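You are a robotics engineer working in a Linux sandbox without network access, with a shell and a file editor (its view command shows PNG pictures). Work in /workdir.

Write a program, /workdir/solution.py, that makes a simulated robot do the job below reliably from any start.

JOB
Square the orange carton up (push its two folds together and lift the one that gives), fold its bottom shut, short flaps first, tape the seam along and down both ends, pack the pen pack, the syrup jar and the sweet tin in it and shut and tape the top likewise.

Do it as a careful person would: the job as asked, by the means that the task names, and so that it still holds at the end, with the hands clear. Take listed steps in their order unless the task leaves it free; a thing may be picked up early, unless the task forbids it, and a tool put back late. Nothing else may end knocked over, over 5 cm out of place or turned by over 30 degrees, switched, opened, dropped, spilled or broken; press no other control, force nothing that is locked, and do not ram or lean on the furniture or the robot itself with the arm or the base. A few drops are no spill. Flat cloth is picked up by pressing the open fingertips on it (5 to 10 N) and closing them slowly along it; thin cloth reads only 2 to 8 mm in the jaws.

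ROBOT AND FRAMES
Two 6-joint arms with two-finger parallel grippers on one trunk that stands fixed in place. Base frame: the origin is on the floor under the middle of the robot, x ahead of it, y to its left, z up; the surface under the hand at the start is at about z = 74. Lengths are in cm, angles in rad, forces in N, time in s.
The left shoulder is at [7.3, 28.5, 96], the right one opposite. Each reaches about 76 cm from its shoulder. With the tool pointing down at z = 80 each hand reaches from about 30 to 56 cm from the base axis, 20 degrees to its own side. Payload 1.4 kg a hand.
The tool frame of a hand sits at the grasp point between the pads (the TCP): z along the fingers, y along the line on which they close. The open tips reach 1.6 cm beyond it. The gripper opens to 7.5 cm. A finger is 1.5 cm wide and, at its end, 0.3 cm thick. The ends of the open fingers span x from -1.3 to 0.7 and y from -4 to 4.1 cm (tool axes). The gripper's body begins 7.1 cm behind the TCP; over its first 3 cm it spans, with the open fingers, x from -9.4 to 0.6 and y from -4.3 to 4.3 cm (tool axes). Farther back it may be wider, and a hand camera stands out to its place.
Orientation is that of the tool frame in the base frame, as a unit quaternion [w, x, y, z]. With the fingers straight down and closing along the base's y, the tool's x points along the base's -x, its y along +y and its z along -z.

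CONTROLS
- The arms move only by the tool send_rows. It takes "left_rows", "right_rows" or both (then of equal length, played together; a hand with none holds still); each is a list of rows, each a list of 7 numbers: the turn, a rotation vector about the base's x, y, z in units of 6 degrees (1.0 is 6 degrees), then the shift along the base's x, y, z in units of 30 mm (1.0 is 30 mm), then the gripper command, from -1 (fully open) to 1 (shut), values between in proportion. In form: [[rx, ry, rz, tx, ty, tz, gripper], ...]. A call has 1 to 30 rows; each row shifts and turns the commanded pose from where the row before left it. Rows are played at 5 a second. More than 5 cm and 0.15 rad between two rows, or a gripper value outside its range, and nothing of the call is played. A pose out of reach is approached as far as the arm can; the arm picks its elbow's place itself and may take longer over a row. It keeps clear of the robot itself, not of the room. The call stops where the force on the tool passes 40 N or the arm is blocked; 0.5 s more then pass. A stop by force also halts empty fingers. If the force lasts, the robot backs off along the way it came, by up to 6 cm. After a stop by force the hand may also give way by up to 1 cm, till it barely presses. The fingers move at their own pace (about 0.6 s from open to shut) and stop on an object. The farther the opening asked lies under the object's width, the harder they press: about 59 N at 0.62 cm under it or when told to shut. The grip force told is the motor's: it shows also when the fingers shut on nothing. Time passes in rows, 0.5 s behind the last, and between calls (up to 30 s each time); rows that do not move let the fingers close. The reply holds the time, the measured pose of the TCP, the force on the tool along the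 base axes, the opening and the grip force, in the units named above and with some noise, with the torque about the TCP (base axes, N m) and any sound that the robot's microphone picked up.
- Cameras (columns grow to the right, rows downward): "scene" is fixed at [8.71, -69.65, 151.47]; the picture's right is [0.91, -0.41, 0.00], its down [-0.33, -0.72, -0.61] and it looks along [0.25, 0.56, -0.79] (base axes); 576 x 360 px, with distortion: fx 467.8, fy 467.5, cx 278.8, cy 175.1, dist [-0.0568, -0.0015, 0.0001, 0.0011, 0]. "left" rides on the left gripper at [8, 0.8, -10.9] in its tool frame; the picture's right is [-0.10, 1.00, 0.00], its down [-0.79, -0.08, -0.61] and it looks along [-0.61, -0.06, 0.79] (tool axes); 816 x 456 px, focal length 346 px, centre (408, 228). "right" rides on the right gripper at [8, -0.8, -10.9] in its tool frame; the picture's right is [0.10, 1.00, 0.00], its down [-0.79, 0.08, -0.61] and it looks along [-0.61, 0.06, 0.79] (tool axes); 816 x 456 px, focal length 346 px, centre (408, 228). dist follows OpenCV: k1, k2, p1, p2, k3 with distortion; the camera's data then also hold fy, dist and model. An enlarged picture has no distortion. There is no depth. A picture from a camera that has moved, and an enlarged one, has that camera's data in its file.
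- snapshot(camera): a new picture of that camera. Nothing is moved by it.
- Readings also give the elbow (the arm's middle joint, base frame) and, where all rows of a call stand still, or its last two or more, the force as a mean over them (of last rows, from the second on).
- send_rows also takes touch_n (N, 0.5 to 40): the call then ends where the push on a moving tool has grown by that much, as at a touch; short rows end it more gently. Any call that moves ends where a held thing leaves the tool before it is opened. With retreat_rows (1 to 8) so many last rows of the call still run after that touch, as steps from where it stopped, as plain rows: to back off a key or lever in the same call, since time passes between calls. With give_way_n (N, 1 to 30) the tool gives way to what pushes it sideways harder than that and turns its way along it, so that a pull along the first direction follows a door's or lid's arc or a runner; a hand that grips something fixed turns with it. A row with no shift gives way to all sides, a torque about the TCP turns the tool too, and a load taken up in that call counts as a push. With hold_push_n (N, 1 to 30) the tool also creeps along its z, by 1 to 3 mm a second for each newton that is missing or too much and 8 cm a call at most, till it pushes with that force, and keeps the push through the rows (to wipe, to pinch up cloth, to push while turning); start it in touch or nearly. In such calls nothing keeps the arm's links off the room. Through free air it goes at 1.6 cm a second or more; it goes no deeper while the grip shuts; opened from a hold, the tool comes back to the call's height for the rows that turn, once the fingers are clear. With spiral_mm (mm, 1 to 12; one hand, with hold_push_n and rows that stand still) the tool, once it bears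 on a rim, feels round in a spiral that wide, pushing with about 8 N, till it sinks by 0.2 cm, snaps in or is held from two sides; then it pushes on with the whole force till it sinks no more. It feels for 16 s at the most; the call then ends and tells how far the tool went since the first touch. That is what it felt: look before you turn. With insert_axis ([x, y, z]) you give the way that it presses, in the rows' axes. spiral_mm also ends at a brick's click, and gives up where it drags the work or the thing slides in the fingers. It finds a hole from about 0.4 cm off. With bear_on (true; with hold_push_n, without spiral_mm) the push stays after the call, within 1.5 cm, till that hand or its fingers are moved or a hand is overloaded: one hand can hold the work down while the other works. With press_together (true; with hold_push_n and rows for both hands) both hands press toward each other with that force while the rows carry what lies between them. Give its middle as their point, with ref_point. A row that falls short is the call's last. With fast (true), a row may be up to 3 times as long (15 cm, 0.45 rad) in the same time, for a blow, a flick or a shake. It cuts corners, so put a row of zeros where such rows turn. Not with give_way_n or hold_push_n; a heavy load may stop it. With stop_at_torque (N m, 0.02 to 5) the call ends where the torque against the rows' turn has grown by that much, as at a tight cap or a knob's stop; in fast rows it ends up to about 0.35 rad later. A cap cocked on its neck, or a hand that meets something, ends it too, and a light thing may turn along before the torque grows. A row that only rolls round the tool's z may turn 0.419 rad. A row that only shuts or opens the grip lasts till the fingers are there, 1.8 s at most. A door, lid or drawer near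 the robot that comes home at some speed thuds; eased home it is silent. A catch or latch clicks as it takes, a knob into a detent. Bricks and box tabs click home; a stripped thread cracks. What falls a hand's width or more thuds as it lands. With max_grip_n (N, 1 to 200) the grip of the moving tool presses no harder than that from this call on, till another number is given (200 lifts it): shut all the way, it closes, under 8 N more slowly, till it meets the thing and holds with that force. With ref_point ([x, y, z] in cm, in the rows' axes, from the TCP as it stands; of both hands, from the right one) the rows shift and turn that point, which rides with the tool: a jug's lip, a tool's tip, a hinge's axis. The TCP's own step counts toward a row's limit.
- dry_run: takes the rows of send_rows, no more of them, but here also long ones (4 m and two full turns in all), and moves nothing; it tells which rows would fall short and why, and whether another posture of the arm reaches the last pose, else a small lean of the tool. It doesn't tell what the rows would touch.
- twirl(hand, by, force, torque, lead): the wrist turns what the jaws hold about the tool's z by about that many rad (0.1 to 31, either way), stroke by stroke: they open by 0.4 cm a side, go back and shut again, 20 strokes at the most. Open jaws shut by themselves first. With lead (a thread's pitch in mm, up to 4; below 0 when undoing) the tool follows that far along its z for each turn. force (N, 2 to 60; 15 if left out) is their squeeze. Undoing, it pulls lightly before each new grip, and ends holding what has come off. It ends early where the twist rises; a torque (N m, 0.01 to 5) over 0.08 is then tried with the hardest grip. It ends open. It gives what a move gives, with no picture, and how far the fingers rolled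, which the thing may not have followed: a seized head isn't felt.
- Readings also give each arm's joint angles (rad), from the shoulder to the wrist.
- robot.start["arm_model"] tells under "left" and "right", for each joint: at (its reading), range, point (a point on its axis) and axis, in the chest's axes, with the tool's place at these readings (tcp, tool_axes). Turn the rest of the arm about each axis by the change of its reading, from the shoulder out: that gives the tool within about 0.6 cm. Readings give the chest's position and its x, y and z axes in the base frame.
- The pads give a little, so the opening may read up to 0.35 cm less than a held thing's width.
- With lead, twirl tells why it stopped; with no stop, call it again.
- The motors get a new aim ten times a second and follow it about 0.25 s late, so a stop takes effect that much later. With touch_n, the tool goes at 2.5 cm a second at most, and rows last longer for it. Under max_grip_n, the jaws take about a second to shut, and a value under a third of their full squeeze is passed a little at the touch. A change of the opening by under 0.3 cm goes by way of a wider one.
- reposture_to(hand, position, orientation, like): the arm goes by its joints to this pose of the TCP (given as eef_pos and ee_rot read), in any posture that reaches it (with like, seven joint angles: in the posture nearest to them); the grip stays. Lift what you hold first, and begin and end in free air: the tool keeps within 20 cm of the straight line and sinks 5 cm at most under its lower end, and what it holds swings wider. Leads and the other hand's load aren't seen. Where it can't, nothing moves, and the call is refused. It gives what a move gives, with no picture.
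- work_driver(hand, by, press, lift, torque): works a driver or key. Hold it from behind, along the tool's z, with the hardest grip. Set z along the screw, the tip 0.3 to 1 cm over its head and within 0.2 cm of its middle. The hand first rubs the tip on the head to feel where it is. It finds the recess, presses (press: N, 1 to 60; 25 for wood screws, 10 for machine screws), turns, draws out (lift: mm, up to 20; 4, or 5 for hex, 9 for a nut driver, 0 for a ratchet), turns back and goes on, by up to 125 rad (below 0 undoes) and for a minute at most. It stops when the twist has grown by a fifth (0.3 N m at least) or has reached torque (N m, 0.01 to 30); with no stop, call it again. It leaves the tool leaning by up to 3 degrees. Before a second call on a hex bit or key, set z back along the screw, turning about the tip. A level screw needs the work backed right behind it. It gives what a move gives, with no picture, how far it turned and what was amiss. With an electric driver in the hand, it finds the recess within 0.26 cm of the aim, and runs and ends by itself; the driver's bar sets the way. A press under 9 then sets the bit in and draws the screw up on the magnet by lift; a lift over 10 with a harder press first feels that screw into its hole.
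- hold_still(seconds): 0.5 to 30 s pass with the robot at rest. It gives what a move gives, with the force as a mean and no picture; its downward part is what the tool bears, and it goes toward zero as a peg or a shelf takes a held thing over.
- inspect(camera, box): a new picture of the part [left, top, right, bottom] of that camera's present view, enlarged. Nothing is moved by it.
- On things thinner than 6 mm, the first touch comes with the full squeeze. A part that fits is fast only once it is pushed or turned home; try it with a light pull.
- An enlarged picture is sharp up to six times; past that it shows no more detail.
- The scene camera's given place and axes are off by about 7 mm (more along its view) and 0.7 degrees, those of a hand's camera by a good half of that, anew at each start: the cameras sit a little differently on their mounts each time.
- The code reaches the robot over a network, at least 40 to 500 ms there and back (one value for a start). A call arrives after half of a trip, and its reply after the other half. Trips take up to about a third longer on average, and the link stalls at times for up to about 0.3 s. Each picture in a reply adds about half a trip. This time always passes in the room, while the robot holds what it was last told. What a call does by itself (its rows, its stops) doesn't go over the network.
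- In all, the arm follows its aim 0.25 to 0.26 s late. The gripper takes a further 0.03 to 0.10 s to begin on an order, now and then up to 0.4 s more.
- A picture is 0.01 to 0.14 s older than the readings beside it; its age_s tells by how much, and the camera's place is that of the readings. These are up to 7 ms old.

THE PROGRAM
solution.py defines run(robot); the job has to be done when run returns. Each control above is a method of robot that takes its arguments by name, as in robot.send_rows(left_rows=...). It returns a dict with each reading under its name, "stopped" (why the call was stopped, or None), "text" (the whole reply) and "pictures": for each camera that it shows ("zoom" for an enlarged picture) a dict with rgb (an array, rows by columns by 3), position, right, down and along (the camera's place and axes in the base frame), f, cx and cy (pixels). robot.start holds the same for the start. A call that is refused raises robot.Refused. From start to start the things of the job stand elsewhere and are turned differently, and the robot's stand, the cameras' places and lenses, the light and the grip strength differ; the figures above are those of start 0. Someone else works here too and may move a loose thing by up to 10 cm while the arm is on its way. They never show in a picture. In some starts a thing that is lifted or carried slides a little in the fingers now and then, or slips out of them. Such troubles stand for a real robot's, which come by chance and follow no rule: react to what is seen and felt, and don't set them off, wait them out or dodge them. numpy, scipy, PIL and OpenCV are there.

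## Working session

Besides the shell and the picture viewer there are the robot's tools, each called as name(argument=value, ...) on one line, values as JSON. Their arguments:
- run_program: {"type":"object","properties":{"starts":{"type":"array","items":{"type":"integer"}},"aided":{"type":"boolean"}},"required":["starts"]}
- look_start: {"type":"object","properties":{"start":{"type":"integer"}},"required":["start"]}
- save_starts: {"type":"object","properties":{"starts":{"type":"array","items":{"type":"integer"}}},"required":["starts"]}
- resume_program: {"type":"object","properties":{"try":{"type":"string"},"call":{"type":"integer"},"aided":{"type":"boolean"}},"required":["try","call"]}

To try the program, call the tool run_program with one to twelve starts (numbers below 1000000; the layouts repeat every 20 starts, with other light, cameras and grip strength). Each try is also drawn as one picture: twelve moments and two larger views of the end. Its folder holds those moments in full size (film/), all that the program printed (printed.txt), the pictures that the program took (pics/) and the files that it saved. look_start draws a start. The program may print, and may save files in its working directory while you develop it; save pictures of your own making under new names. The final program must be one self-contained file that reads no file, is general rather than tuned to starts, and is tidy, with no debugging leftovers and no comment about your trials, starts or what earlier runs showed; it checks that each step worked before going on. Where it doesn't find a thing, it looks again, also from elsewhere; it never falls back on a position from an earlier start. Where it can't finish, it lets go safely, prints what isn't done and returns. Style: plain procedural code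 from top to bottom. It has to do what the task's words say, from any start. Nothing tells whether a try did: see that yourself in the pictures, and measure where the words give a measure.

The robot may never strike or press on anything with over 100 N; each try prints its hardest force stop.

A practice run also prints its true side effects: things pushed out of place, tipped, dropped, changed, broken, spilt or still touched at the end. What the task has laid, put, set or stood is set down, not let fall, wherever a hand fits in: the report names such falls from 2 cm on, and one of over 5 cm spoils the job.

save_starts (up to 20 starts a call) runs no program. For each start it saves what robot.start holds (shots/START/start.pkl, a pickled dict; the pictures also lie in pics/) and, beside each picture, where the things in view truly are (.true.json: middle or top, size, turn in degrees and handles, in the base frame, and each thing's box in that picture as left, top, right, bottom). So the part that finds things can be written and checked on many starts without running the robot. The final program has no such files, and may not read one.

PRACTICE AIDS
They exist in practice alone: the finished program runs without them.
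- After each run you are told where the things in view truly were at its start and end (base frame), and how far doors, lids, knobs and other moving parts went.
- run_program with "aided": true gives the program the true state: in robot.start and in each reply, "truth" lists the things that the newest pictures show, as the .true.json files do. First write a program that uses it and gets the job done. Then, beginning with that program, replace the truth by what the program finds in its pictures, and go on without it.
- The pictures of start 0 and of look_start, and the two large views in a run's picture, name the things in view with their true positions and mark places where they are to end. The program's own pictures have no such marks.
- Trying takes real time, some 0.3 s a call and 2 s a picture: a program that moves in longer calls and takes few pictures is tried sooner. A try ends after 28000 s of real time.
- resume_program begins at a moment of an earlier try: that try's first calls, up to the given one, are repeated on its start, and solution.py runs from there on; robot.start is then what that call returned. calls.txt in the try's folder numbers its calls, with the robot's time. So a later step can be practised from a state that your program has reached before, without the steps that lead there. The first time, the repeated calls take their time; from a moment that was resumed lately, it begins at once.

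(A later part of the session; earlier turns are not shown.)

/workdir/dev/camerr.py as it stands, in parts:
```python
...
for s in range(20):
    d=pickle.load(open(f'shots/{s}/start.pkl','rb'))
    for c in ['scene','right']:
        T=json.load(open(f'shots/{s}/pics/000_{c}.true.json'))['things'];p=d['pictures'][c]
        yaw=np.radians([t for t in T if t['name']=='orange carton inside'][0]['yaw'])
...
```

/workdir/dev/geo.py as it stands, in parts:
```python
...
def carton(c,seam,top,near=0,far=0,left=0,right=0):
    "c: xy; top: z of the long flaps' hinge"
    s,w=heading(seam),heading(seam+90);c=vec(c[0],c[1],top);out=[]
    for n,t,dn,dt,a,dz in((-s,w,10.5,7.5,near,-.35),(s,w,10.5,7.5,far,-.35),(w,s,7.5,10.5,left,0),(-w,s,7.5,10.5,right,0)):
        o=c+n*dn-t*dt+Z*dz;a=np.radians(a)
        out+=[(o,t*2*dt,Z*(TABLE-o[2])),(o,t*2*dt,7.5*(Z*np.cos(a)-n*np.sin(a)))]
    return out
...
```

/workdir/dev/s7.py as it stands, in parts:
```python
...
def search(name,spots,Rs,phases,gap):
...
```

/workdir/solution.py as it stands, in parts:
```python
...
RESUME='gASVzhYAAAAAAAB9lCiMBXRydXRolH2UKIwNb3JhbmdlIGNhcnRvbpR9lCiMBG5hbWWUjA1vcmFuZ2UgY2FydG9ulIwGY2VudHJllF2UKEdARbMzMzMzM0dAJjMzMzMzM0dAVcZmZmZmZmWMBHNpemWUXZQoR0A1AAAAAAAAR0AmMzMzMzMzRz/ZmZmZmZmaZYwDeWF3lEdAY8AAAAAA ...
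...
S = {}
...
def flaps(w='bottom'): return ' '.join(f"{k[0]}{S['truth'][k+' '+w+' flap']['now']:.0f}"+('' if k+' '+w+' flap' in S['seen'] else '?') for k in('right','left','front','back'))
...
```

```bash
cd /workdir && ./lg 021 | cut -c1-150; ./lg 022 | cut -c1-150; python3 - <<'E'
import pickle
L=pickle.load(open('/workdir/runs/043_start18/log.pkl','rb'))
print({k:v for k,v in L[-1].items() if k not in('S','truth','arm_model')})
import glob
seen=set()
for f in glob.glob('/workdir/runs/*/log.pkl'):
    for e in pickle.load(open(f,'rb')):
        s=e.get('stopped')
        if s and s[:25] not in seen and len(seen)<6: seen.add(s[:25]);print(s)
E
```

```text
2 down L(30.9 9.6 75.6) F(0.7 -4.9 -5.7)  R(40.8 -30.2 75.5) F(-0.3 1.9 -3.4) g0.8 rw=2 C(33.8 -3.1 74.2)-76,0
[31.1  8.6 74.4] [ 40.5 -29.3  74.2]
0.1705688654803481
0.11407692298681127
0.15646396554618036
6 F0 0.06 L(31.0 7.8 75.7) F(-0.2 -0.9 -1.1)  R(40.8 -30.2 75.5) F(-0.4 1.9 -3.6) g0.8 rw=2 C(33.8 -3.2 74.2)-76,0
7 F2 0.41 L(31.4 7.2 76.0) F(0.0 -0.5 0.1)  R(40.7 -30.1 75.5) F(-0.3 2.6 -4.0) g0.8 rw=2 C(34.1 -3.8 74.3)-76,0
8 F4 0.50 L(31.5 7.1 76.1) F(0.4 -1.6 0.7)  R(40.8 -30.1 75.5) F(-0.6 3.8 -4.9) g0.8 rw=2 C(34.1 -3.9 74.3)-77,1
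11 F6 0.51 L(31.5 7.0 76.1) F(0.8 -3.2 1.2)  R(40.7 -30.1 75.5) F(-1.0 4.9 -5.8) g0.76 rw=2 C(34.1 -3.9 74.3)-77,1
12 F6 1.33 L(31.6 7.0 76.9) F(0.4 -2.0 2.0)  R(40.7 -30.1 75.5) F(-1.0 4.9 -5.8) g0.76 rw=2 C(34.1 -3.9 74.8)-77,2
13 F9 1.50 L(31.6 6.9 77.1) F(1.3 -5.5 1.9)  R(40.8 -30.1 75.4) F(-1.6 6.5 -7.1) g0.72 rw=2 C(34.2 -3.9 74.9)-77,3
14 F12 1.59 L(31.7 6.9 77.2) F(1.8 -8.2 2.1)  R(40.7 -30.0 75.4) F(-2.0 8.2 -8.2) g0.68 rw=2 C(34.2 -4.0 75.0)-77,3
15 F15 1.70 L(31.8 6.8 77.3) F(2.6 -11.1 2.2)  R(40.7 -30.0 75.4) F(-2.5 9.6 -9.2) g0.68 rw=3 C(34.2 -4.0 75.0)-77,3
16 F18 1.84 L(31.9 6.7 77.4) F(3.3 -14.2 2.3)  R(40.7 -30.0 75.3) F(-3.0 11.4 -10.1) g0.61 rw=3 C(34.3 -4.0 75.0)-77,3
17 F21 1.94 L(31.9 6.6 77.5) F(4.0 -17.0 2.5)  R(40.7 -29.9 75.3) F(-3.3 13.2 -11.4) g0.57 rw=3 C(34.3 -4.0 75.0)-77,3
18 F24 2.00 L(31.9 6.6 77.6) F(4.7 -19.8 2.9)  R(40.7 -29.9 75.3) F(-3.7 14.7 -12.3) g0.53 rw=4 C(34.3 -4.1 75.0)-77,4
19 F27 2.12 L(32.0 6.5 77.7) F(5.4 -22.6 3.2)  R(40.6 -29.9 75.2) F(-4.1 16.4 -13.3) g0.49 rw=4 C(34.3 -4.1 75.0)-77,4
21 23.2 s snapshot
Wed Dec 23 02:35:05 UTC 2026
13 a10 F7 lw2.0 L(31.6 6.8 79.0) F(1.0 -5.1 0.7)  R(40.8 -30.1 75.5) F(-1.0 4.4 -4.7) g0.72 rw=2 C(34.1 -4.0 76.2)-76,5
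14 a10 F9 lw2.0 L(31.7 6.7 79.2) F(1.6 -7.3 0.8)  R(40.8 -30.1 75.4) F(-0.9 5.5 -5.6) g0.68 rw=2 C(34.1 -4.0 76.3)-77,6
15 a10 F11 lw2.0 L(31.7 6.7 79.2) F(2.0 -9.1 0.7)  R(40.8 -30.1 75.4) F(-1.3 6.7 -6.4) g0.68 rw=2 C(34.2 -4.0 76.4)-77,6
16 a10 F13 lw3.1 L(31.8 6.6 79.2) F(2.5 -10.6 1.1)  R(40.7 -30.1 75.4) F(-1.5 7.8 -7.1) g0.65 rw=3 C(34.2 -4.0 76.3)-77,6
17 a10 F15 lw8.4 L(31.9 6.5 79.3) F(3.0 -12.7 0.8)  R(40.7 -30.0 75.4) F(-1.9 8.9 -7.9) g0.65 rw=8 C(34.3 -4.1 75.9)-77,8
18 a10 F18 lw8.8 L(31.9 6.5 79.4) F(3.6 -15.0 1.1)  R(40.7 -30.0 75.4) F(-2.3 10.5 -8.7) g0.61 rw=9 C(34.3 -4.1 75.9)-77,9
19 a20 F14 lw18.9 L(31.9 5.7 82.6) F(2.3 -10.7 0.1)  R(40.7 -30.1 75.4) F(-1.8 8.3 -7.5) g0.65 rb=1 rw=19 C(34.2 -4.4 77.5)-76,18
20 a30 F10 lw28.6 L(32.2 4.6 85.7) F(1.7 -8.7 -2.0)  R(40.7 -30.1 75.4) F(-1.4 6.1 -6.1) g0.68 rb=1 rw=29 C(34.4 -5.0 79.1)-77,27
21 a45 F8 lw45.2 L(33.0 1.3 90.5) F(2.2 -8.6 -4.5)  R(40.7 -30.1 75.4) F(-0.9 4.9 -5.2) g0.65 rb=1 rw=45 C(34.8 -6.6 81.5)-77,44
22 a60 F6 lw63.4 L(34.2 -3.4 94.5) F(0.9 -4.3 -4.6)  R(40.8 -30.1 75.4) F(-0.8 4.0 -4.9) g0.72 rb=1 rw=63 C(35.4 -8.9 83.5)-77,61
23 a75 F4 lw78.7 L(35.4 -8.3 96.6) F(0.4 -2.0 -4.2)  R(40.8 -30.2 75.5) F(-0.5 2.8 -4.1) g0.72 rb=1 rw=79 C(35.9 -11.4 84.5)-77,76
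24 a75 F3 lw78.8 L(35.4 -8.3 96.6) F(0.5 -1.7 -3.4)  R(40.8 -30.4 75.6) F(-0.3 0.1 0.9) g0.8 rb=1 rw=79 C(35.9 -11.4 84.5)-77,76
STOP stopped in row 11 (right hand): the force on the tool passed its limit at 40 N (the readings are from after the stop); the commanded pose is now 
25 a75 F3 lw72.5 L(33.1 0.5 95.9) F(0.0 -0.2 -0.2)  R(39.9 -23.0 75.7) F(0.0 -0.0 0.1) g0.76 rb=1 rw=72 C(34.0 -3.5 84.2)-74,71
STOP stopped in row 10 (right hand): the force on the tool passed its limit at 40 N (the readings are from after the stop); the commanded pose is now 
26 a90 F4 lw84.3 L(33.4 -0.2 96.9) F(-0.1 -0.2 -0.2)  R(39.7 -19.6 75.7) F(-0.1 -0.1 -0.0) g0.8 rb=1 rw=84 C(33.8 -2.4 84.7)-71,82
27 a105 F4 lw104.7 L(34.8 -5.3 96.7) F(0.1 -1.6 -4.9)  R(38.6 -17.8 75.7) F(-1.9 3.9 -0.8) g0.8 rb=1 rw=105 C(34.2 -4.0 84.6)107,102
WARN room right -0.05 [-0.4  1.1  0.9  1.6  1.  -0.8]
29 away L(34.8 -5.3 96.7) F(0.1 -1.4 -4.6)  R(42.7 -36.7 83.8) F(-1.6 -2.8 3.7) g0.84 rb=1 C(34.2 -3.8 84.6)105,103
30 a120 lw118.0 L(36.0 -10.3 94.9) F(0.2 -0.7 -4.0)  rb=1 C(34.9 -6.3 83.7)105,118
31 a135 lw135.0 L(36.9 -14.2 91.3) F(0.1 -0.5 -4.3)  rb=1 C(35.1 -7.4 82.3)105,138
32 a145 lw135.0 L(38.0 -17.4 90.7) F(-0.0 -0.2 -7.1)  rb=1 C(35.6 -9.4 83.7)105,151
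33 a130 lw135.0 L(36.6 -12.9 91.4) F(-0.1 0.8 -2.5)  rb=1 C(34.7 -6.5 81.9)104,135
34 a110 lw121.4 L(35.0 -6.5 94.3) F(-0.4 1.0 -0.1)  rb=1 C(33.5 -2.1 83.4)103,121
35 a90 lw102.4 L(33.5 -0.1 96.7) F(-0.3 0.9 -0.8)  rb=1 C(32.8 1.1 84.6)103,102
36 a75 lw88.8 L(32.4 4.8 96.9) F(-0.3 0.8 -2.4)  rb=1 C(32.2 3.5 84.8)-76,89
38 lw83.9 L(31.2 9.2 97.3) F(-0.8 2.3 2.5)  rb=1 C(32.0 4.4 84.8)-77,84
40 lw83.9 L(31.2 9.2 97.3) F(-0.8 2.3 2.5)  rb=1 C(32.0 4.4 84.8)-77,84
40 61.5 s snapshot
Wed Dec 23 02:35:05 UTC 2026
{'stopped': None, 'text': "time_s: 17.1\nleft_eef_pos: [17.53, 44.4, 99.64]\nleft_ee_rot: [0.068, -0.431, 0.899, 0.032]\nleft_ft_force: [1.0, 0.4, 1.2]\nleft_ft_torque: [-0.01, -0.02, -0.06]\nleft_finger_gap: 0.0\nleft_gripper_force: 38.4\nleft_joint angles: [-0.897, -0.302, 0.0, 2.0, 1.293, 1.567, -0.003]\nleft_elbow: [2.4, 25.39, 121.18]\nright_eef_pos: [24.52, -29.98, 99.6]\nright_ee_rot: [0.071, 0.001, 0.998, -0.001]\nright_ft_force: [0.4, 0.5, 0.7]\nright_ft_torque: [0.03, 0.01, -0.01]\nright_finger_gap: 2.17\nright_gripper_force: 0.1\nright_joint angles: [0.002, -0.291, 0.0, 1.993, 1.299, 1.573, 0.003]\nright_elbow: [0.41, -30.0, 121.31]\nleft joints allow a turn about the tool's z of: [2.269, -2.269]\nchest position: [-0.01, 0.01, 96.0]\nchest axes: [[1.0, 0.0, 0.0], [0.0, 1.0, 0.0], [0.0, 0.0, 1.0]]", 'time_s': 17.1, 'left_eef_pos': [17.53, 44.4, 99.64], 'left_ee_rot': [0.068, -0.431, 0.899, 0.032], 'left_ft_force': [1.0, 0.4, 1.2], 'left_ft_torque': [-0.01, -0.02, -0.06], 'left_finger_gap': 0.0, 'left_gripper_force': 38.4, 'left_joint angles': [-0.897, -0.302, 0.0, 2.0, 1.293, 1.567, -0.003], 'left_elbow': [2.4, 25.39, 121.18], 'right_eef_pos': [24.52, -29.98, 99.6], 'right_ee_rot': [0.071, 0.001, 0.998, -0.001], 'right_ft_force': [0.4, 0.5, 0.7], 'right_ft_torque':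 [0.03, 0.01, -0.01], 'right_finger_gap': 2.17, 'right_gripper_force': 0.1, 'right_joint angles': [0.002, -0.291, 0.0, 1.993, 1.299, 1.573, 0.003], 'right_elbow': [0.41, -30.0, 121.31], "left joints allow a turn about the tool's z of": [2.269, -2.269], 'chest position': [-0.01, 0.01, 96.0], 'chest axes': [[1.0, 0.0, 0.0], [0.0, 1.0, 0.0], [0.0, 0.0, 1.0]]}
stopped in row 1 (right hand): the force on the tool passed its limit at 40 N (the readings are from after the stop); the commanded pose is now the measured one
stopped in row 3 (left hand): the arm was blocked (hand on something outside); the commanded pose is now the measured one
stopped in row 11 (right hand): the force on the tool passed its limit at 40 N (the readings are from after the stop); the commanded pose is now the measured one
stopped in row 10 (right hand): the force on the tool passed its limit at 40 N (the readings are from after the stop); the commanded pose is now the measured one
stopped in row 7 (left hand): the arm was blocked (hand on something outside); the commanded pose is now the measured one
stopped in row 6 (left hand): the force on the tool passed its limit at 40 N (the readings are from after the stop); the commanded pose is now the measured one
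```

save_starts(starts=[20,21,22,23,24,25,26,27,28,29,30,31,32,33,34,35,36,37,38,39])

```text
shots/20: start.pkl, pics/000_scene.true.json, pics/000_right.true.json, pics/000_left.true.json
shots/21: start.pkl, pics/000_scene.true.json, pics/000_right.true.json, pics/000_left.true.json
shots/22: start.pkl, pics/000_scene.true.json, pics/000_right.true.json, pics/000_left.true.json
shots/23: start.pkl, pics/000_scene.true.json, pics/000_right.true.json, pics/000_left.true.json
shots/24: start.pkl, pics/000_scene.true.json, pics/000_right.true.json, pics/000_left.true.json
shots/25: start.pkl, pics/000_scene.true.json, pics/000_right.true.json, pics/000_left.true.json
shots/26: start.pkl, pics/000_scene.true.json, pics/000_right.true.json, pics/000_left.true.json
shots/27: start.pkl, pics/000_scene.true.json, pics/000_right.true.json, pics/000_left.true.json
shots/28: start.pkl, pics/000_scene.true.json, pics/000_right.true.json, pics/000_left.true.json
shots/29: start.pkl, pics/000_scene.true.json, pics/000_right.true.json, pics/000_left.true.json
shots/30: start.pkl, pics/000_scene.true.json, pics/000_right.true.json, pics/000_left.true.json
shots/31: start.pkl, pics/000_scene.true.json, pics/000_right.true.json, pics/000_left.true.json
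shots/32: start.pkl, pics/000_scene.true.json, pics/000_right.true.json, pics/000_left.true.json
shots/33: start.pkl, pics/000_scene.true.json, pics/000_right.true.json, pics/000_left.true.json
shots/34: start.pkl, pics/000_scene.true.json, pics/000_right.true.json, pics/000_left.true.json
shots/35: start.pkl, pics/000_scene.true.json, pics/000_right.true.json, pics/000_left.true.json
shots/36: start.pkl, pics/000_scene.true.json, pics/000_right.true.json, pics/000_left.true.json
shots/37: start.pkl, pics/000_scene.true.json, pics/000_right.true.json, pics/000_left.true.json
shots/38: start.pkl, pics/000_scene.true.json, pics/000_right.true.json, pics/000_left.true.json
shots/39: start.pkl, pics/000_scene.true.json, pics/000_right.true.json, pics/000_left.true.json
```

```bash
cd /workdir && python3 - <<'E'
import sys;sys.path.insert(0,'dev')
from geo import *
import pickle,cv2
ims=[]
for s in range(20,40):
    d=pickle.load(open(f'shots/{s}/start.pkl','rb'));p=d['pictures']['scene'];im=p['rgb'].copy()
    def pr(P):
        q=(np.array(P)-p['position'])@np.array([p['right'],p['down'],p['along']]).T;return (q[:,:2]/q[:,2:]*p['f']+[p['cx'],p['cy']]).astype(int)
    for o,a,b in carton((40,1),-26,92.6): cv2.polylines(im,[pr([o,o+a,o+a+b,o+b])],True,(0,0,255),2)
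    cv2.putText(im,f"{s} {np.round(p['position']).astype(int)}",(5,350),0,.8,(0,255,0),2)
    ims.append(cv2.resize(im,(320,200),interpolation=cv2.INTER_AREA))
cv2.imwrite('v/a.png',np.vstack([np.hstack(ims[r*5:r*5+5]) for r in range(4)])[...,::-1])
A=np.array([[*d['left_eef_pos'],*d['right_eef_pos']] for d in(pickle.load(open(f'shots/{s}/start.pkl','rb')) for s in range(40))]);print(A.min(0),A.max(0))
E
python3 dev/camerr.py | cut -c1-75 | grep scene
```

```text
[ 24.39   0.65  94.77  24.97 -38.97  95.11] [ 37.56  53.02 101.94  37.21  -5.5  102.87]
0 scene [-1.42  0.11 -0.57 -1.02 -0.18 -0.81] 28 0.4 6.0 467.8 278.8 175.1 
1 scene [-0.36  0.46  0.39 -0.87 -0.94 -0.19] 24 0.35 1.5 467.8 278.8 175.1
2 scene [ 0.06  0.02 -0.22 -0.04 -0.88  0.01] 28 0.3 2.1 467.8 278.8 175.1 
3 scene [-0.56  0.08  0.23 -0.12 -0.51  1.64] 28 0.57 2.9 467.8 278.8 175.1
4 scene [-0.37  0.06  0.01 -0.94 -1.85 -0.03] 28 0.3 3.1 463.7 278.8 175.1 
5 scene [-0.74 -0.83  0.48  0.52 -0.22 -0.7 ] 28 0.48 5.3 467.8 278.8 175.1
6 scene [-0.69  0.06 -0.33  0.78  0.5  -0.71] 28 0.37 1.8 467.8 278.8 175.1
7 scene [-1.16 -0.18 -1.07 -0.78 -0.03 -1.04] 28 0.45 2.2 467.8 278.8 175.1
8 scene [-0.16 -0.17 -0.08  0.18  0.03 -1.29] 28 0.41 2.2 467.8 278.8 175.1
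9 scene [-1.15  0.61  0.82  0.45  0.59 -0.09] 28 0.29 4.4 467.8 278.8 175.1
10 scene [-0.96 -0.71  0.71 -0.69 -1.3   0.63] 28 0.55 4.9 467.8 278.8 175.
11 scene [-0.42  0.33  0.14  0.25 -0.35 -0.08] 28 0.32 1.0 459.7 278.8 175.
12 scene [-0.55  0.35 -0.6   0.2   0.03 -0.14] 28 0.38 3.5 467.8 278.8 175.
13 scene [ 0.05 -0.68  0.05  0.04  1.22 -1.26] 28 0.41 1.9 467.8 278.8 175.
14 scene [ 0.68  0.85 -0.62  1.09 -0.02 -0.5 ] 28 0.53 3.5 467.8 278.8 175.
15 scene [ 0.05 -0.06  0.05 -0.47 -0.86  0.74] 28 0.47 1.4 467.8 278.8 175.
16 scene [ 0.27  0.55  0.04  0.01 -0.19  0.16] 28 0.35 2.9 467.8 278.8 175.
17 scene [-0.7  -0.04 -0.04 -0.09 -0.34 -0.14] 28 0.33 0.9 467.8 278.8 175.
18 scene [-0.37  0.57 -0.91  0.27 -0.69 -0.36] 28 0.43 1.4 467.8 278.8 175.
19 scene [-0.58  0.23 -0.46 -0.36 -0.26 -0.26] 28 0.3 2.4 449.0 278.8 175.1
```

View /workdir/v/a.png

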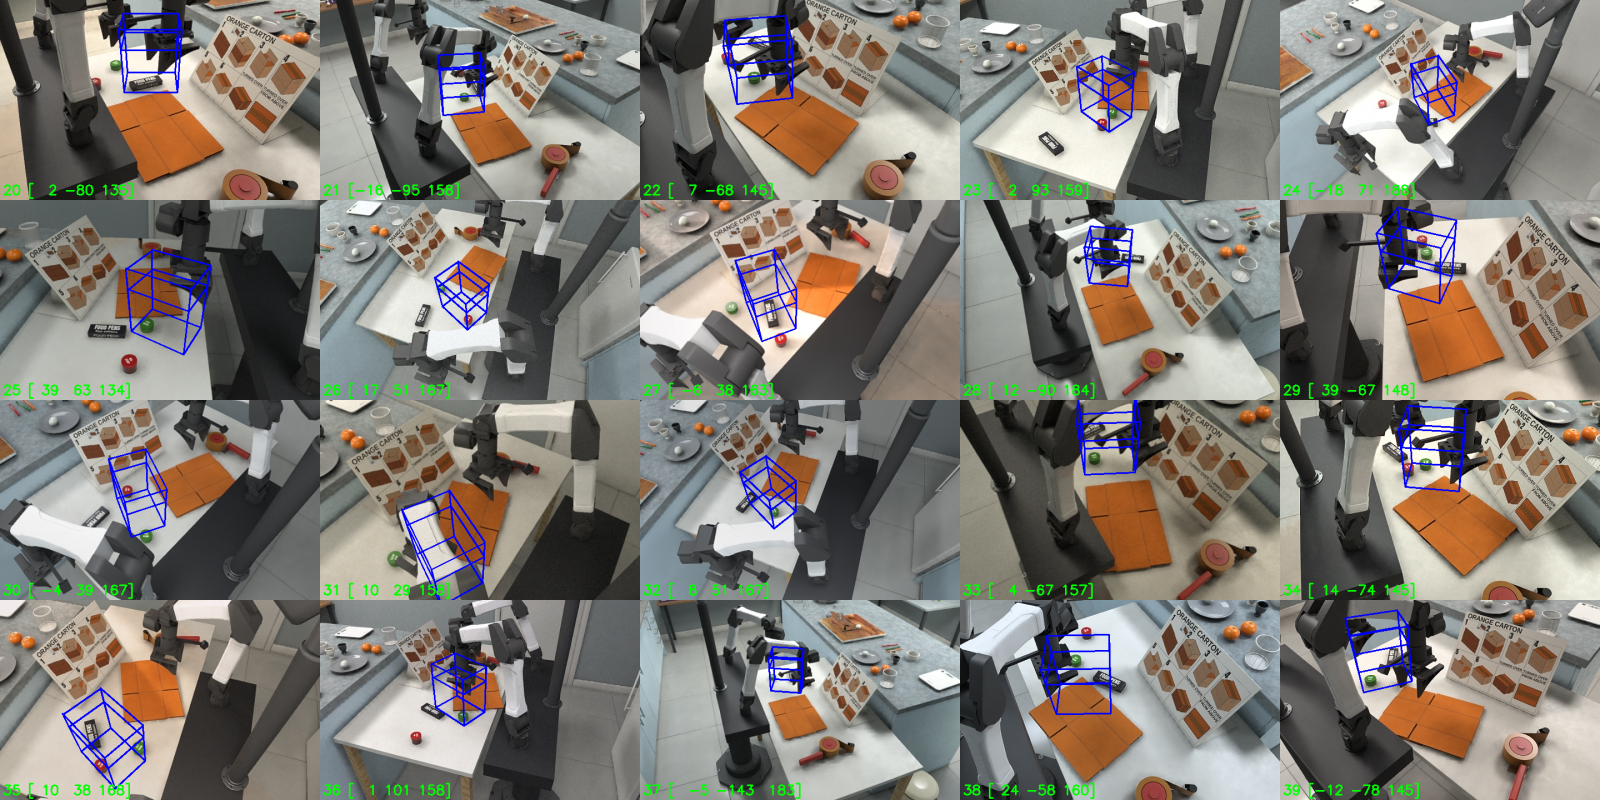

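```bash
mkdir -p /workdir/src && cd /workdir && cat > src/1_arm.py <<'E'
"""Erects a flat carton, tapes its bottom, packs three goods and tapes its top.

Lengths are in cm and forces in N; angles are in degrees, joint angles in rad. A pose is a pair (position, axes) of a TCP.
The arms are soft, so a push is made by commanding a pose as far beyond the contact as the joints will give.
"""
import itertools
import re

import cv2
import numpy as np
from scipy.spatial.transform import Rotation

X, Y, Z = np.eye(3)
TABLE = 74.0
HANDS = ("left", "right")
SIDE = {"left": 1, "right": -1}

LOW = np.array([-2.58, -1.536, 0.035, -1.536, 0.035, -2.059])
HIGH = np.array([2.58, 2.059, 3.054, 1.536, 3.107, 2.059])
STIFFNESS = np.array([8000, 8000, 8000, 1000, 1000, 1000])
UPPER_ARM, FOREARM, CRANK = 26.4, np.hypot(24.5, 6.0), np.arctan2(6.0, 24.5)
WRIST_TO_TCP = np.array([4.4, 0, 16.63])
TIP, OPEN = 1.6, 7.5

# Both hands and the tape gun reach every side of a carton that stands here with its seam at this heading.
WORK_PLACE, WORK_SEAM = np.array([40.0, 1.0, 0.0]), -26.0
# Half length, half width and height of the room that the carton takes in each posture.
BULK = {"flat": (13, 18, 1.3), "tube": (13, 9, 21.5), "inverted": (11, 8, 26.2), "on end": (10, 8, 21.5), "upright": (11, 8, 19)}
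# Height of the hinges of the upper long flaps.
RIM = {"inverted": 92.65, "upright": 85.45}
# Each wall's heading from the seam, its distance from the middle and the height of its flap's hinge over the rim.
WALLS = {"far": (0, 10.6, -0.35), "near": (180, 10.6, -0.35), "left": (90, 7.8, 0), "right": (-90, 7.8, 0)}
# Length, width and height.
GOODS = {"pen pack": (13.0, 4.5, 2.2), "syrup jar": (4.8, 4.8, 3.8), "sweet tin": (5.2, 5.2, 2.8)}
# The gun's frame lies where its handle is gripped: x towards the nose, z up when it lies on the table.
GUN, GUN_LEVEL, GUN_WEIGHT = "tape gun", 76.9, 4.3
GUN_ROLL, GUN_ROLLER, GUN_MASS = np.array([9.1, 2.85, 0]), np.array([19.9, -3.0, 0]), np.array([8.0, 1.7, 0])

state = {}
carton = {}
things = {}


class Trouble(Exception):
    """A step did not work."""


# ---------------------------------------------------------------- geometry

def vec(*values):
    return np.array(values, float)


def unit(v):
    return v / np.linalg.norm(v)


def sin(degrees):
    return np.sin(np.radians(degrees))


def cos(degrees):
    return np.cos(np.radians(degrees))


def heading(degrees):
    return vec(cos(degrees), sin(degrees), 0)


def bearing(v):
    return np.degrees(np.arctan2(v[1], v[0]))


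def wrap(degrees, period=360):
    return (degrees + period / 2) % period - period / 2


def spin(axis, angle):
    """The turn by an angle in rad about a unit axis."""
    x, y, z = axis
    cross = np.array([[0, -z, y], [z, 0, -x], [-y, x, 0]])
    return np.eye(3) + np.sin(angle) * cross + (1 - np.cos(angle)) * cross @ cross


def turn(axis, degrees):
    return spin(axis, np.radians(degrees))


def rotvec(axes):
    return Rotation.from_matrix(axes).as_rotvec()


def rotmat(v):
    return Rotation.from_rotvec(v).as_matrix()


def down(yaw):
    """Tool axes with the fingers down and the camera on the side away from the heading yaw."""
    return turn(Z, yaw) @ np.diag([-1.0, 1.0, -1.0])


def slant(way, lean, yaw):
    """The axes down(yaw), leant so that the fingers point towards the heading way."""
    return turn(heading(way + 90), -lean) @ down(yaw)


def tip_at(point, axes):
    return point - axes[:, 2] * TIP, axes


def shifted(pose, shift):
    return pose[0] + shift, pose[1]


# ---------------------------------------------------------------- the arms

def shoulder(hand):
    return vec(6, 30 * SIDE[hand], 96)


def chain(hand, q):
    """The elbow, the end of the forearm and the pose at these joint angles."""
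    swivel = spin(Z, q[0])
    elbow = shoulder(hand) + swivel @ (2 * X + spin(Y, q[1])[:, 2] * UPPER_ARM)
    forearm = elbow + swivel @ spin(Y, q[1] + q[2] - CRANK)[:, 2] * FOREARM
    wrist = swivel @ spin(Y, q[1] + q[2] + q[3])
    axes = wrist @ spin(X, q[4] - np.pi / 2) @ spin(Z, q[5])
    return elbow, forearm, (forearm + wrist[:, 2] * 7.4 + axes @ WRIST_TO_TCP, axes)


def pose_of(hand, q):
    return chain(hand, q)[2]


def joints_for(hand, pose):
    wrist = pose[0] - pose[1] @ WRIST_TO_TCP - shoulder(hand)
    swivel = np.arctan2(wrist[1], wrist[0])
    axes = spin(Z, -swivel) @ pose[1]
    pitch = (np.arctan2(axes[0, 2], axes[2, 2]) + 1) % (2 * np.pi) - 1
    out, up = np.hypot(*wrist[:2]) - 2 - 7.4 * np.sin(pitch), wrist[2] - 7.4 * np.cos(pitch)
    stretch = (out ** 2 + up ** 2 - UPPER_ARM ** 2 - FOREARM ** 2) / (2 * UPPER_ARM * FOREARM)
    bend = np.arccos(np.clip(stretch, -1, 1))
    lift = np.arctan2(out, up) - np.arctan2(FOREARM * np.sin(bend), UPPER_ARM + FOREARM * np.cos(bend))
    return vec(swivel, lift, bend + CRANK - np.sqrt(2 * max(stretch - 1, 0)), pitch - lift - bend - CRANK,
               np.arccos(np.clip(axes[1, 2], -1, 1)), np.arctan2(axes[1, 0], axes[1, 1]))


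def leeway(hand, pose):
    """How far (rad) the arm is from a joint's end or from full stretch; below 0 the pose is out of reach."""
    q = joints_for(hand, pose)
    return min((q - LOW).min(), (HIGH - q).min(), q[2] - CRANK - 0.15)


def loaded(hand, pose, *loads):
    """The pose to command so that the soft arm stands at pose while it exerts these (force, point) loads."""
    q = joints_for(hand, pose)
    position, axes = pose_of(hand, q)
    torque = np.zeros(6)
    for joint, nudge in enumerate(np.eye(6) * 1e-4):
        moved, turned = pose_of(hand, q + nudge)
        for force, point in loads:
            torque[joint] += force @ (moved - position + (turned - axes) @ axes.T @ (point - pose[0])) * 1e4
    moved, turned = pose_of(hand, np.clip(q + torque / STIFFNESS, LOW, HIGH))
    return pose[0] + moved - position, turned @ axes.T @ pose[1]


def pushing(hand, point, axes, force):
    """A step that holds the fingertips at a point while they push with a force."""
    return {hand: loaded(hand, tip_at(point, axes), (force, point))}


def hand_balls(pose, gap):
    """Balls (x, y, z, radius) that cover the fingers, the gripper, its camera and the wrist."""
    balls = [(8, 0, -10.9, 2.2), (4, 0, -12, 1.2), (-4.4, 0, -11, 4), (-4.4, 0, -17, 5)]
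    for side in (-1, 1):
        balls += [(0, side * (gap / 2 + 0.2), 1, 0.6), (-0.5, side * (gap / 2 + 0.5), -1.5, 1.1), (-1.5, side * (gap / 2 + 0.8), -4.5, 2),
                  (-0.7, side * 3, -8.4, 1.8), (-8.1, side * 3, -8.4, 1.8)]
    return placed(np.array(balls), pose)


def placed(balls, pose):
    return np.c_[pose[0] + balls[:, :3] @ pose[1].T, balls[:, 3]]


def arm_balls(hand, q):
    elbow, forearm, pose = chain(hand, q)
    links = [(*(elbow + (forearm - elbow) * k / 3), 5.5) for k in range(4)]
    return np.vstack([hand_balls(pose, state["gap"][hand]), placed(state["load"][hand], pose), links])


def ball_gap(a, b):
    return (np.linalg.norm(a[:, None, :3] - b[None, :, :3], axis=2) - a[:, None, 3] - b[None, :, 3]).min(initial=99)


def box_gap(balls, centre, half, axes=np.eye(3)):
    beyond = np.abs((balls[:, :3] - centre) @ axes) - half
    return (np.linalg.norm(np.maximum(beyond, 0), axis=1) + np.minimum(beyond.max(axis=1), 0) - balls[:, 3]).min()


def clearances(balls, others):
    """How far the balls are from what lies on the table, the robot's plate and mast, the back of the table, the carton and other balls."""
    length, width, height = BULK[carton.get("posture", "flat")]
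    return vec((balls[:, 2] - balls[:, 3]).min() - TABLE - 4,
               box_gap(balls, vec(0, 0, 90), vec(15, 45, 2)),
               box_gap(balls, vec(-10, 0, 120), vec(8, 10, 40)),
               box_gap(balls, vec(66, -25, 86), vec(2, 38, 17), turn(Y, 36)),
               box_gap(balls, carton.get("centre", WORK_PLACE) + Z * TABLE, vec(length, width, height), turn(Z, carton.get("seam", 0))),
               ball_gap(balls, others) - 1)


# ---------------------------------------------------------------- moving

def call(control, **arguments):
    try:
        reply = getattr(state["robot"], control)(**arguments)
    except state["robot"].Refused as refusal:
        raise Trouble(f"{control} was refused: {refusal}")
    if "left_eef_pos" in reply:
        state["reply"] = reply
    state["heard"] += str(reply.get("heard", ""))
    return reply


def measured(hand):
    w, x, y, z = state["reply"][hand + "_ee_rot"]
    return vec(*state["reply"][hand + "_eef_pos"]), Rotation.from_quat([x, y, z, w]).as_matrix()


def fingertip(hand):
    position, axes = measured(hand)
    return position + axes[:, 2] * TIP


def opening(hand):
    return state["reply"][hand + "_finger_gap"]


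def between(a, b, share):
    return a[0] + (b[0] - a[0]) * share, rotmat(rotvec(b[1] @ a[1].T) * share) @ a[1]


def apart(a, b):
    """The distance and the angle (rad) between two poses."""
    return vec(np.linalg.norm(b[0] - a[0]), np.linalg.norm(rotvec(b[1] @ a[1].T)))


def play(paths, **options):
    """Sends one call of rows, each a (pose, gap), and keeps track of the commanded poses."""
    rows, before = {}, dict(state["pose"])
    for hand, path in paths.items():
        poses = [before[hand]] + [pose for pose, _ in path]
        rows[hand + "_rows"] = [np.r_[rotvec(b[1] @ a[1].T) / np.radians(6), (b[0] - a[0]) / 3, 1 - 2 * gap / OPEN].tolist()
                                for a, (b, gap) in zip(poses, path)]
    reply = call("send_rows", **rows, **options)
    for hand, path in paths.items():
        state["pose"][hand], state["gap"][hand] = path[-1]
    short = [text for key, text in reply.items() if "out of reach" in key]
    if reply["stopped"] or short:
        for hand in paths:
            state["pose"][hand] = measured(hand)
            state["adrift"].add(hand)
        if not reply["stopped"]:
            row = int(re.search(r"\d+", short[0]).group())
            for hand, path in paths.items():
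                state["pose"][hand] = between(path[row - 2][0] if row > 1 else before[hand], path[row - 1][0], 0.5)
        raise Trouble(reply["stopped"] or short[0])


def move(*steps, gaps=None, pace=2.0, **options):
    """Moves along straight lines through steps, each a dict of poses by hand, at pace cm a row.

    gaps gives by hand the opening of the fingers, or a list of openings, one for each step.
    """
    last = dict(state["pose"])
    paths = {hand: [] for hand in HANDS if any(hand in step for step in steps)}
    openings = {hand: np.broadcast_to((gaps or {}).get(hand, state["gap"][hand]), len(steps)) for hand in paths}
    for k, step in enumerate(steps):
        count = int(max((apart(last[hand], pose) / (pace, min(0.05 * pace, 0.14))).max() for hand, pose in step.items())) + 1
        for hand, path in paths.items():
            path += [(between(last[hand], step.get(hand, last[hand]), (i + 1) / count), openings[hand][k]) for i in range(count)]
        last.update(step)
    for hand, path in paths.items():
        if min(leeway(hand, pose) for pose, _ in path) < min(leeway(hand, state["pose"][hand]), 0) - 0.03:
            raise Trouble(f"the {hand} hand cannot reach that far")
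    for first in range(0, max(len(path) for path in paths.values()), 30):
        play({hand: path[first:first + 30] for hand, path in paths.items()}, **options)


def set_fingers(hand, gap, **options):
    play({hand: [(state["pose"][hand], gap)] * 2}, **options)


def joint_path(*corners):
    path = []
    for a, b in zip(corners, corners[1:]):
        path += list(np.linspace(a, b, int(np.abs(b - a).max() / 0.09) + 2)[1:])
    return path


def plan(hand, start, goal):
    """A path of joint angles that keeps clear of things: straight if it can be, else by way of the best of many detours."""
    other = HANDS[hand == "left"]
    others = np.vstack([arm_balls(other, joints_for(other, state["pose"][other])), [(*shoulder(h), 3) for h in HANDS]])
    ends = [clearances(arm_balls(hand, q), others) for q in (start, goal)]

    def intrusion(path):
        total = 0
        for q in path:
            wanted = np.minimum(4, np.minimum(ends[0] + 6 * np.abs(q - start).max(), ends[1] + 6 * np.abs(q - goal).max()))
            total += (np.maximum(wanted - clearances(arm_balls(hand, q), others), 0) ** 2).sum()
        return total

    random = np.random.default_rng(0)
    via, best = (start + goal) / 2, joint_path(start, goal)
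    least = intrusion(best)
    for _ in range(150):
        if least < 1:
            break
        trial = np.clip(via + random.normal(size=6) * random.uniform(0.05, 0.45), LOW + vec(0.1, 0.3, 0.5, 0.1, 0.1, 0.1), HIGH - 0.1)
        path = joint_path(start, trial, goal)
        depth = intrusion(path)
        if depth + 0.2 * len(path) < least + 0.2 * len(best):
            via, best, least = trial, path, depth
    return best


def travel(step, gaps=None):
    """Takes each hand in turn through free air to its pose."""
    for hand, pose in step.items():
        if leeway(hand, pose) < -0.02:
            raise Trouble(f"the {hand} hand cannot reach that far")
        path = plan(hand, joints_for(hand, state["pose"][hand]), joints_for(hand, pose))
        move(*[{hand: pose_of(hand, q)} for q in path], gaps=gaps, pace=4.8)


def rest_pose(hand, eye):
    """A pose away from the table in which the arm leaves the work in sight of the scene camera."""
    corners = [WORK_PLACE + vec(x, y, z) for x in (-13, 13) for y in (-18, 12) for z in (TABLE, TABLE + 24)]
    sight = np.array([(*(corner + (eye - corner) * share), 0) for corner in corners for share in np.linspace(0, 1, 30)])

    def merit(q):
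        balls = np.vstack([arm_balls(hand, q), [(*(shoulder(hand) + chain(hand, q)[0]) / 2, 5)]])
        return min(ball_gap(balls, sight), 4) - abs(q[0])

    choices = [vec(SIDE[hand] * swivel, *fold, np.pi / 2, 0) for swivel in (0, 0.3, 0.6, 0.9, 1.2, 1.5)
               for fold in ((-0.8, 2.1, 1.2), (-0.2, 1.8, 1.2), (0.5, 1.2, 1.0))]
    return pose_of(hand, max(choices, key=merit))


def rest(*hands):
    """Takes the hands away from the work; after a stop, this also puts the commanded pose right."""
    for hand in hands or HANDS:
        position, axes = state["rest"][hand]
        if apart(state["pose"][hand], (position, axes))[0] > 0.1:
            travel({hand: (position, axes)})
        if hand in state["adrift"]:
            call("reposture_to", hand=hand, position=position.tolist(), orientation=np.roll(Rotation.from_matrix(axes).as_quat(), 1).tolist())
            state["adrift"].remove(hand)


E
cat > src/3_job.py <<'E'
# ---------------------------------------------------------------- picking things up

def outline(name, place, yaw):
    """Balls that cover a loose thing lying at a place."""
    if name == GUN:
        balls = [(x, 0, 0, 2) for x in (-8, -4, 0)] + [(*GUN_ROLL, 6), (16, -2, 0, 3), (*GUN_ROLLER, 3)]
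        return placed(np.array(balls, float), (place + Z * GUN_LEVEL, turn(Z, yaw)))
    length, width, height = GOODS[name]
    balls = [(x * (length - width) / 2, 0, height - 2, width / 2 + 0.3) for x in (-1, 0, 1)]
    return placed(np.array(balls), (place + Z * TABLE, turn(Z, yaw)))


def neighbours(name):
    return np.vstack([np.zeros((0, 4))] + [outline(other, *things[other]) for other in things if other != name])


def grip_pose(name, place, yaw, lean, roll=0):
    """The pose that grips a thing on the table across the heading yaw, leant forwards by lean and sideways by roll."""
    axes = turn(heading(yaw), roll) @ slant(yaw, lean, yaw)
    if name == GUN:
        return place + Z * GUN_LEVEL, axes
    height = max(GOODS[name][2] - 1.6, 1.2) + 1.2 * abs(sin(roll))
    return place + Z * (TABLE + height) - axes[:, 2] * 1.0, axes


def grip_merit(hand, name, pose):
    """Above 0 if the hand can come down to this pose and clears the other things; more is better, up to 1."""
    reach = min(leeway(hand, pose), leeway(hand, shifted(pose, Z * 7)))
    return min(1, reach * 6, ball_gap(hand_balls(pose, OPEN), neighbours(name)) + 0.3)


def grip_yaws(hand, name, place, yaw):
    """The headings across which a thing can be gripped."""
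    if name == GUN:
        return [yaw]
    if name == "pen pack":
        return [yaw, yaw + 180]
    return bearing(place - shoulder(hand)) + vec(0, 20, -20, 40, -40, 60, -60, 80, -80)


def best_grip(hand, name, place, yaw, lean, roll=0):
    """The merit and the heading of the best grip at this lean."""
    merits = [(grip_merit(hand, name, grip_pose(name, place, way, lean, roll)), way) for way in grip_yaws(hand, name, place, yaw)]
    return max(merits, key=lambda pair: pair[0])


def take(hand, name, choose):
    """Grips a thing where it is seen from close by; choose(place, yaw) gives the pose that grips it."""
    for _ in range(5):
        pose = choose(*things[name])
        travel({hand: shifted(pose, Z * (6 if name == GUN else 4.5))}, gaps={hand: OPEN})
        place, yaw = things[name]
        if not look_closely(hand, name):
            find(name)
        elif np.linalg.norm(things[name][0] - place) < 1.2 and abs(wrap(things[name][1] - yaw, 180)) < 12:
            break
    else:
        raise Trouble(f"the {name} is not where it was seen")
    swivel = turn(Z, wrap(things[name][1] - yaw, 180))
    pose = things[name][0] + swivel @ (pose[0] - place), swivel @ pose[1]
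    move({hand: shifted(pose, Z * 3.5)}, {hand: shifted(pose, Z * 1.5)}, pace=1.5)
    lag = np.clip(state["pose"][hand][0] - measured(hand)[0], -0.6, 0.6)
    move({hand: shifted(pose, lag)}, pace=1)
    set_fingers(hand, 0, max_grip_n=200 if name == GUN else 30)
    width = 2.3 if name == GUN else GOODS[name][1]
    if abs(opening(hand) - width + 0.2) > 0.7:
        raise Trouble(f"the fingers missed the {name}")
    balls = outline(name, *things[name])
    state["load"][hand] = np.c_[(balls[:, :3] - pose[0]) @ pose[1], balls[:, 3]]
    return pose


def let_go(hand, gap=OPEN):
    set_fingers(hand, gap, max_grip_n=200)
    state["load"][hand] = np.zeros((0, 4))


def carrying(hand, name, pose):
    """A step to a pose that allows for the weight of the gun, if that is what the hand holds."""
    if name != GUN:
        return {hand: pose}
    return {hand: loaded(hand, pose, (Z * GUN_WEIGHT, placed(state["load"][hand], pose)[2:5, :3].mean(axis=0)))}


def lower(hand, name, pose):
    """Sets a held thing down on the table, lets it go and lifts the hand."""
    travel(carrying(hand, name, shifted(pose, Z * 6)))
    move(carrying(hand, name, shifted(pose, Z)), {hand: shifted(pose, Z * -0.5)}, pace=1)
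    let_go(hand)
    move({hand: shifted(pose, Z * 7)})


def shift_grip(hand, name, place, yaw, goal):
    """The merit of the best way to move a thing to goal, and the poses in which it is picked up and set down."""
    best = (-99, None, None)
    for lean, roll in itertools.product(range(0, 46, 5), (0, 6, -6, 12, -12)):
        here, there = best_grip(hand, name, place, yaw, lean, roll), best_grip(hand, name, *goal, lean)
        merit = min(here[0], there[0]) * (1 - lean / 150 - abs(roll) / 20)
        if merit > best[0]:
            best = (merit, grip_pose(name, place, here[1], lean, roll), grip_pose(name, goal[0], there[1], lean))
    return best


def shift(hand, name, goal):
    """Picks a thing up and sets it down at goal, a (place, yaw)."""
    poses = []

    def choose(place, yaw):
        poses[:] = shift_grip(hand, name, place, yaw, goal)[1:]
        return poses[0]

    pose = take(hand, name, choose)
    move(carrying(hand, name, pose), carrying(hand, name, shifted(pose, Z * 6)))
    lower(hand, name, poses[1])
    things[name] = goal


def drag(hand, start, end, height, lean=0):
    """Slides a flat thing over the table under the open fingertips, from one (place, yaw) to another."""
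    def touch(share, rise, force):
        place, yaw = (a + (b - a) * share for a, b in zip(start, end))
        return pushing(hand, place + Z * (TABLE + height + rise), slant(yaw, lean, yaw), force)

    friction = unit(end[0] - start[0] + Y * 1e-3) * 2
    travel(touch(0, 5, Z * 0), gaps={hand: OPEN})
    move(touch(0, 0, Z * 0), touch(0, 0, Z * -5), pace=1)
    move(*[touch(share, 0, friction - Z * 5) for share in np.linspace(0, 1, 9)], touch(1, 0, Z * -3), touch(1, 5, Z * 0), pace=1.2)


# ---------------------------------------------------------------- making room

# For each good: how far the hand leans when it packs it, and where it goes along and across the carton.
PACKING = {"pen pack": (6, 1.2, -2.9), "sweet tin": (24, 4.6, 3.0), "syrup jar": (-3, -0.7, 2.8)}


def parking_merit(name, place, yaw):
    """Above 0 if a good that lies here is clear of the work and of the others, and can be picked up for packing."""
    balls = outline(name, place, yaw)
    return min((box_gap(balls, WORK_PLACE + Z * TABLE, vec(11, 8, 9), turn(Z, WORK_SEAM)) - 3.5) / 2,
               (box_gap(balls, vec(37, -10, TABLE), vec(17, 18, 9)) - 3) / 2,
               (box_gap(balls, vec(39, 10, TABLE), vec(6, 4, 9)) - 1) / 2,
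               (ball_gap(balls, neighbours(name)) - 0.5) / 2,
               best_grip("left", name, place, yaw, PACKING[name][0])[0])


def parking_place(name):
    """The best free (place, yaw) on the left of the work, and its merit."""
    limit = max([20.5] + [things[good][0][1] for good in GOODS])
    yaws = (0, -30, -60) if name == "pen pack" else (0,)
    goals = [(vec(x, y, 0), yaw) for x in np.arange(27.5 + GOODS[name][0] / 2, 59, 2) for y in np.arange(limit, 12, -2) for yaw in yaws]
    merits = [parking_merit(name, *goal) - 0.005 * abs(goal[0][0] - 31 - PACKING[name][0] * 1.1) for goal in goals]
    return goals[np.argmax(merits)], max(merits)


def park_next_good():
    """Moves one of the goods that are in the way: the one for which that is easiest."""
    choices = []
    for name in GOODS:
        if parking_merit(name, *things[name]) < 0:
            goal, merit = parking_place(name)
            choices.append((min(merit, shift_grip("left", name, *things[name], goal)[0], 0.3), name, goal))
    _, name, goal = max(choices, key=lambda choice: choice[0])
    shift("left", name, goal)


def goods_parked():
    return all(parking_merit(name, *things[name]) >= 0 for name in GOODS)


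def flat_place():
    return vec(np.clip(carton["centre"][0] - 1, 33, 39), -10, 0)


def flat_in_place():
    return np.linalg.norm(carton["centre"] - flat_place()) < 2.5 and abs(carton["seam"]) < 7


def place_flat():
    drag("right", (carton["centre"], carton["seam"]), (flat_place(), 0), 0.7)
    carton.update(centre=flat_place(), seam=0)


# ---------------------------------------------------------------- squaring and turning the carton

def spot(along, across, height):
    """A point given from the middle of the carton: along its seam, to the left of it, and over the floor."""
    return carton["centre"] + turn(Z, carton["seam"]) @ vec(along, across, height)


def tool(way, lean, yaw):
    """slant() with its headings given from the carton's seam."""
    return slant(carton["seam"] + way, lean, carton["seam"] + yaw)


def square_up():
    """Pushes the left fold against the right hand, lifts it as it gives, and bends the walls over so that they spring back square."""
    across = heading(carton["seam"] + 90)

    def stop(force, rise=-0.2, slide=0, lean=40):
        weight = 2 + 0.4 * force if rise < 0 else 0
        return pushing("right", spot(0, slide - 19, TABLE + rise), tool(90, lean, 0), across * 0.6 * force - Z * weight)

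    def poke(out, height, force=0):
        return pushing("left", spot(0, 18 + out, height), tool(-90, 40, 0), across * -force)

    travel({**stop(0, 4), **poke(1.5, TABLE + 4)}, gaps={"left": 0, "right": 0.75})
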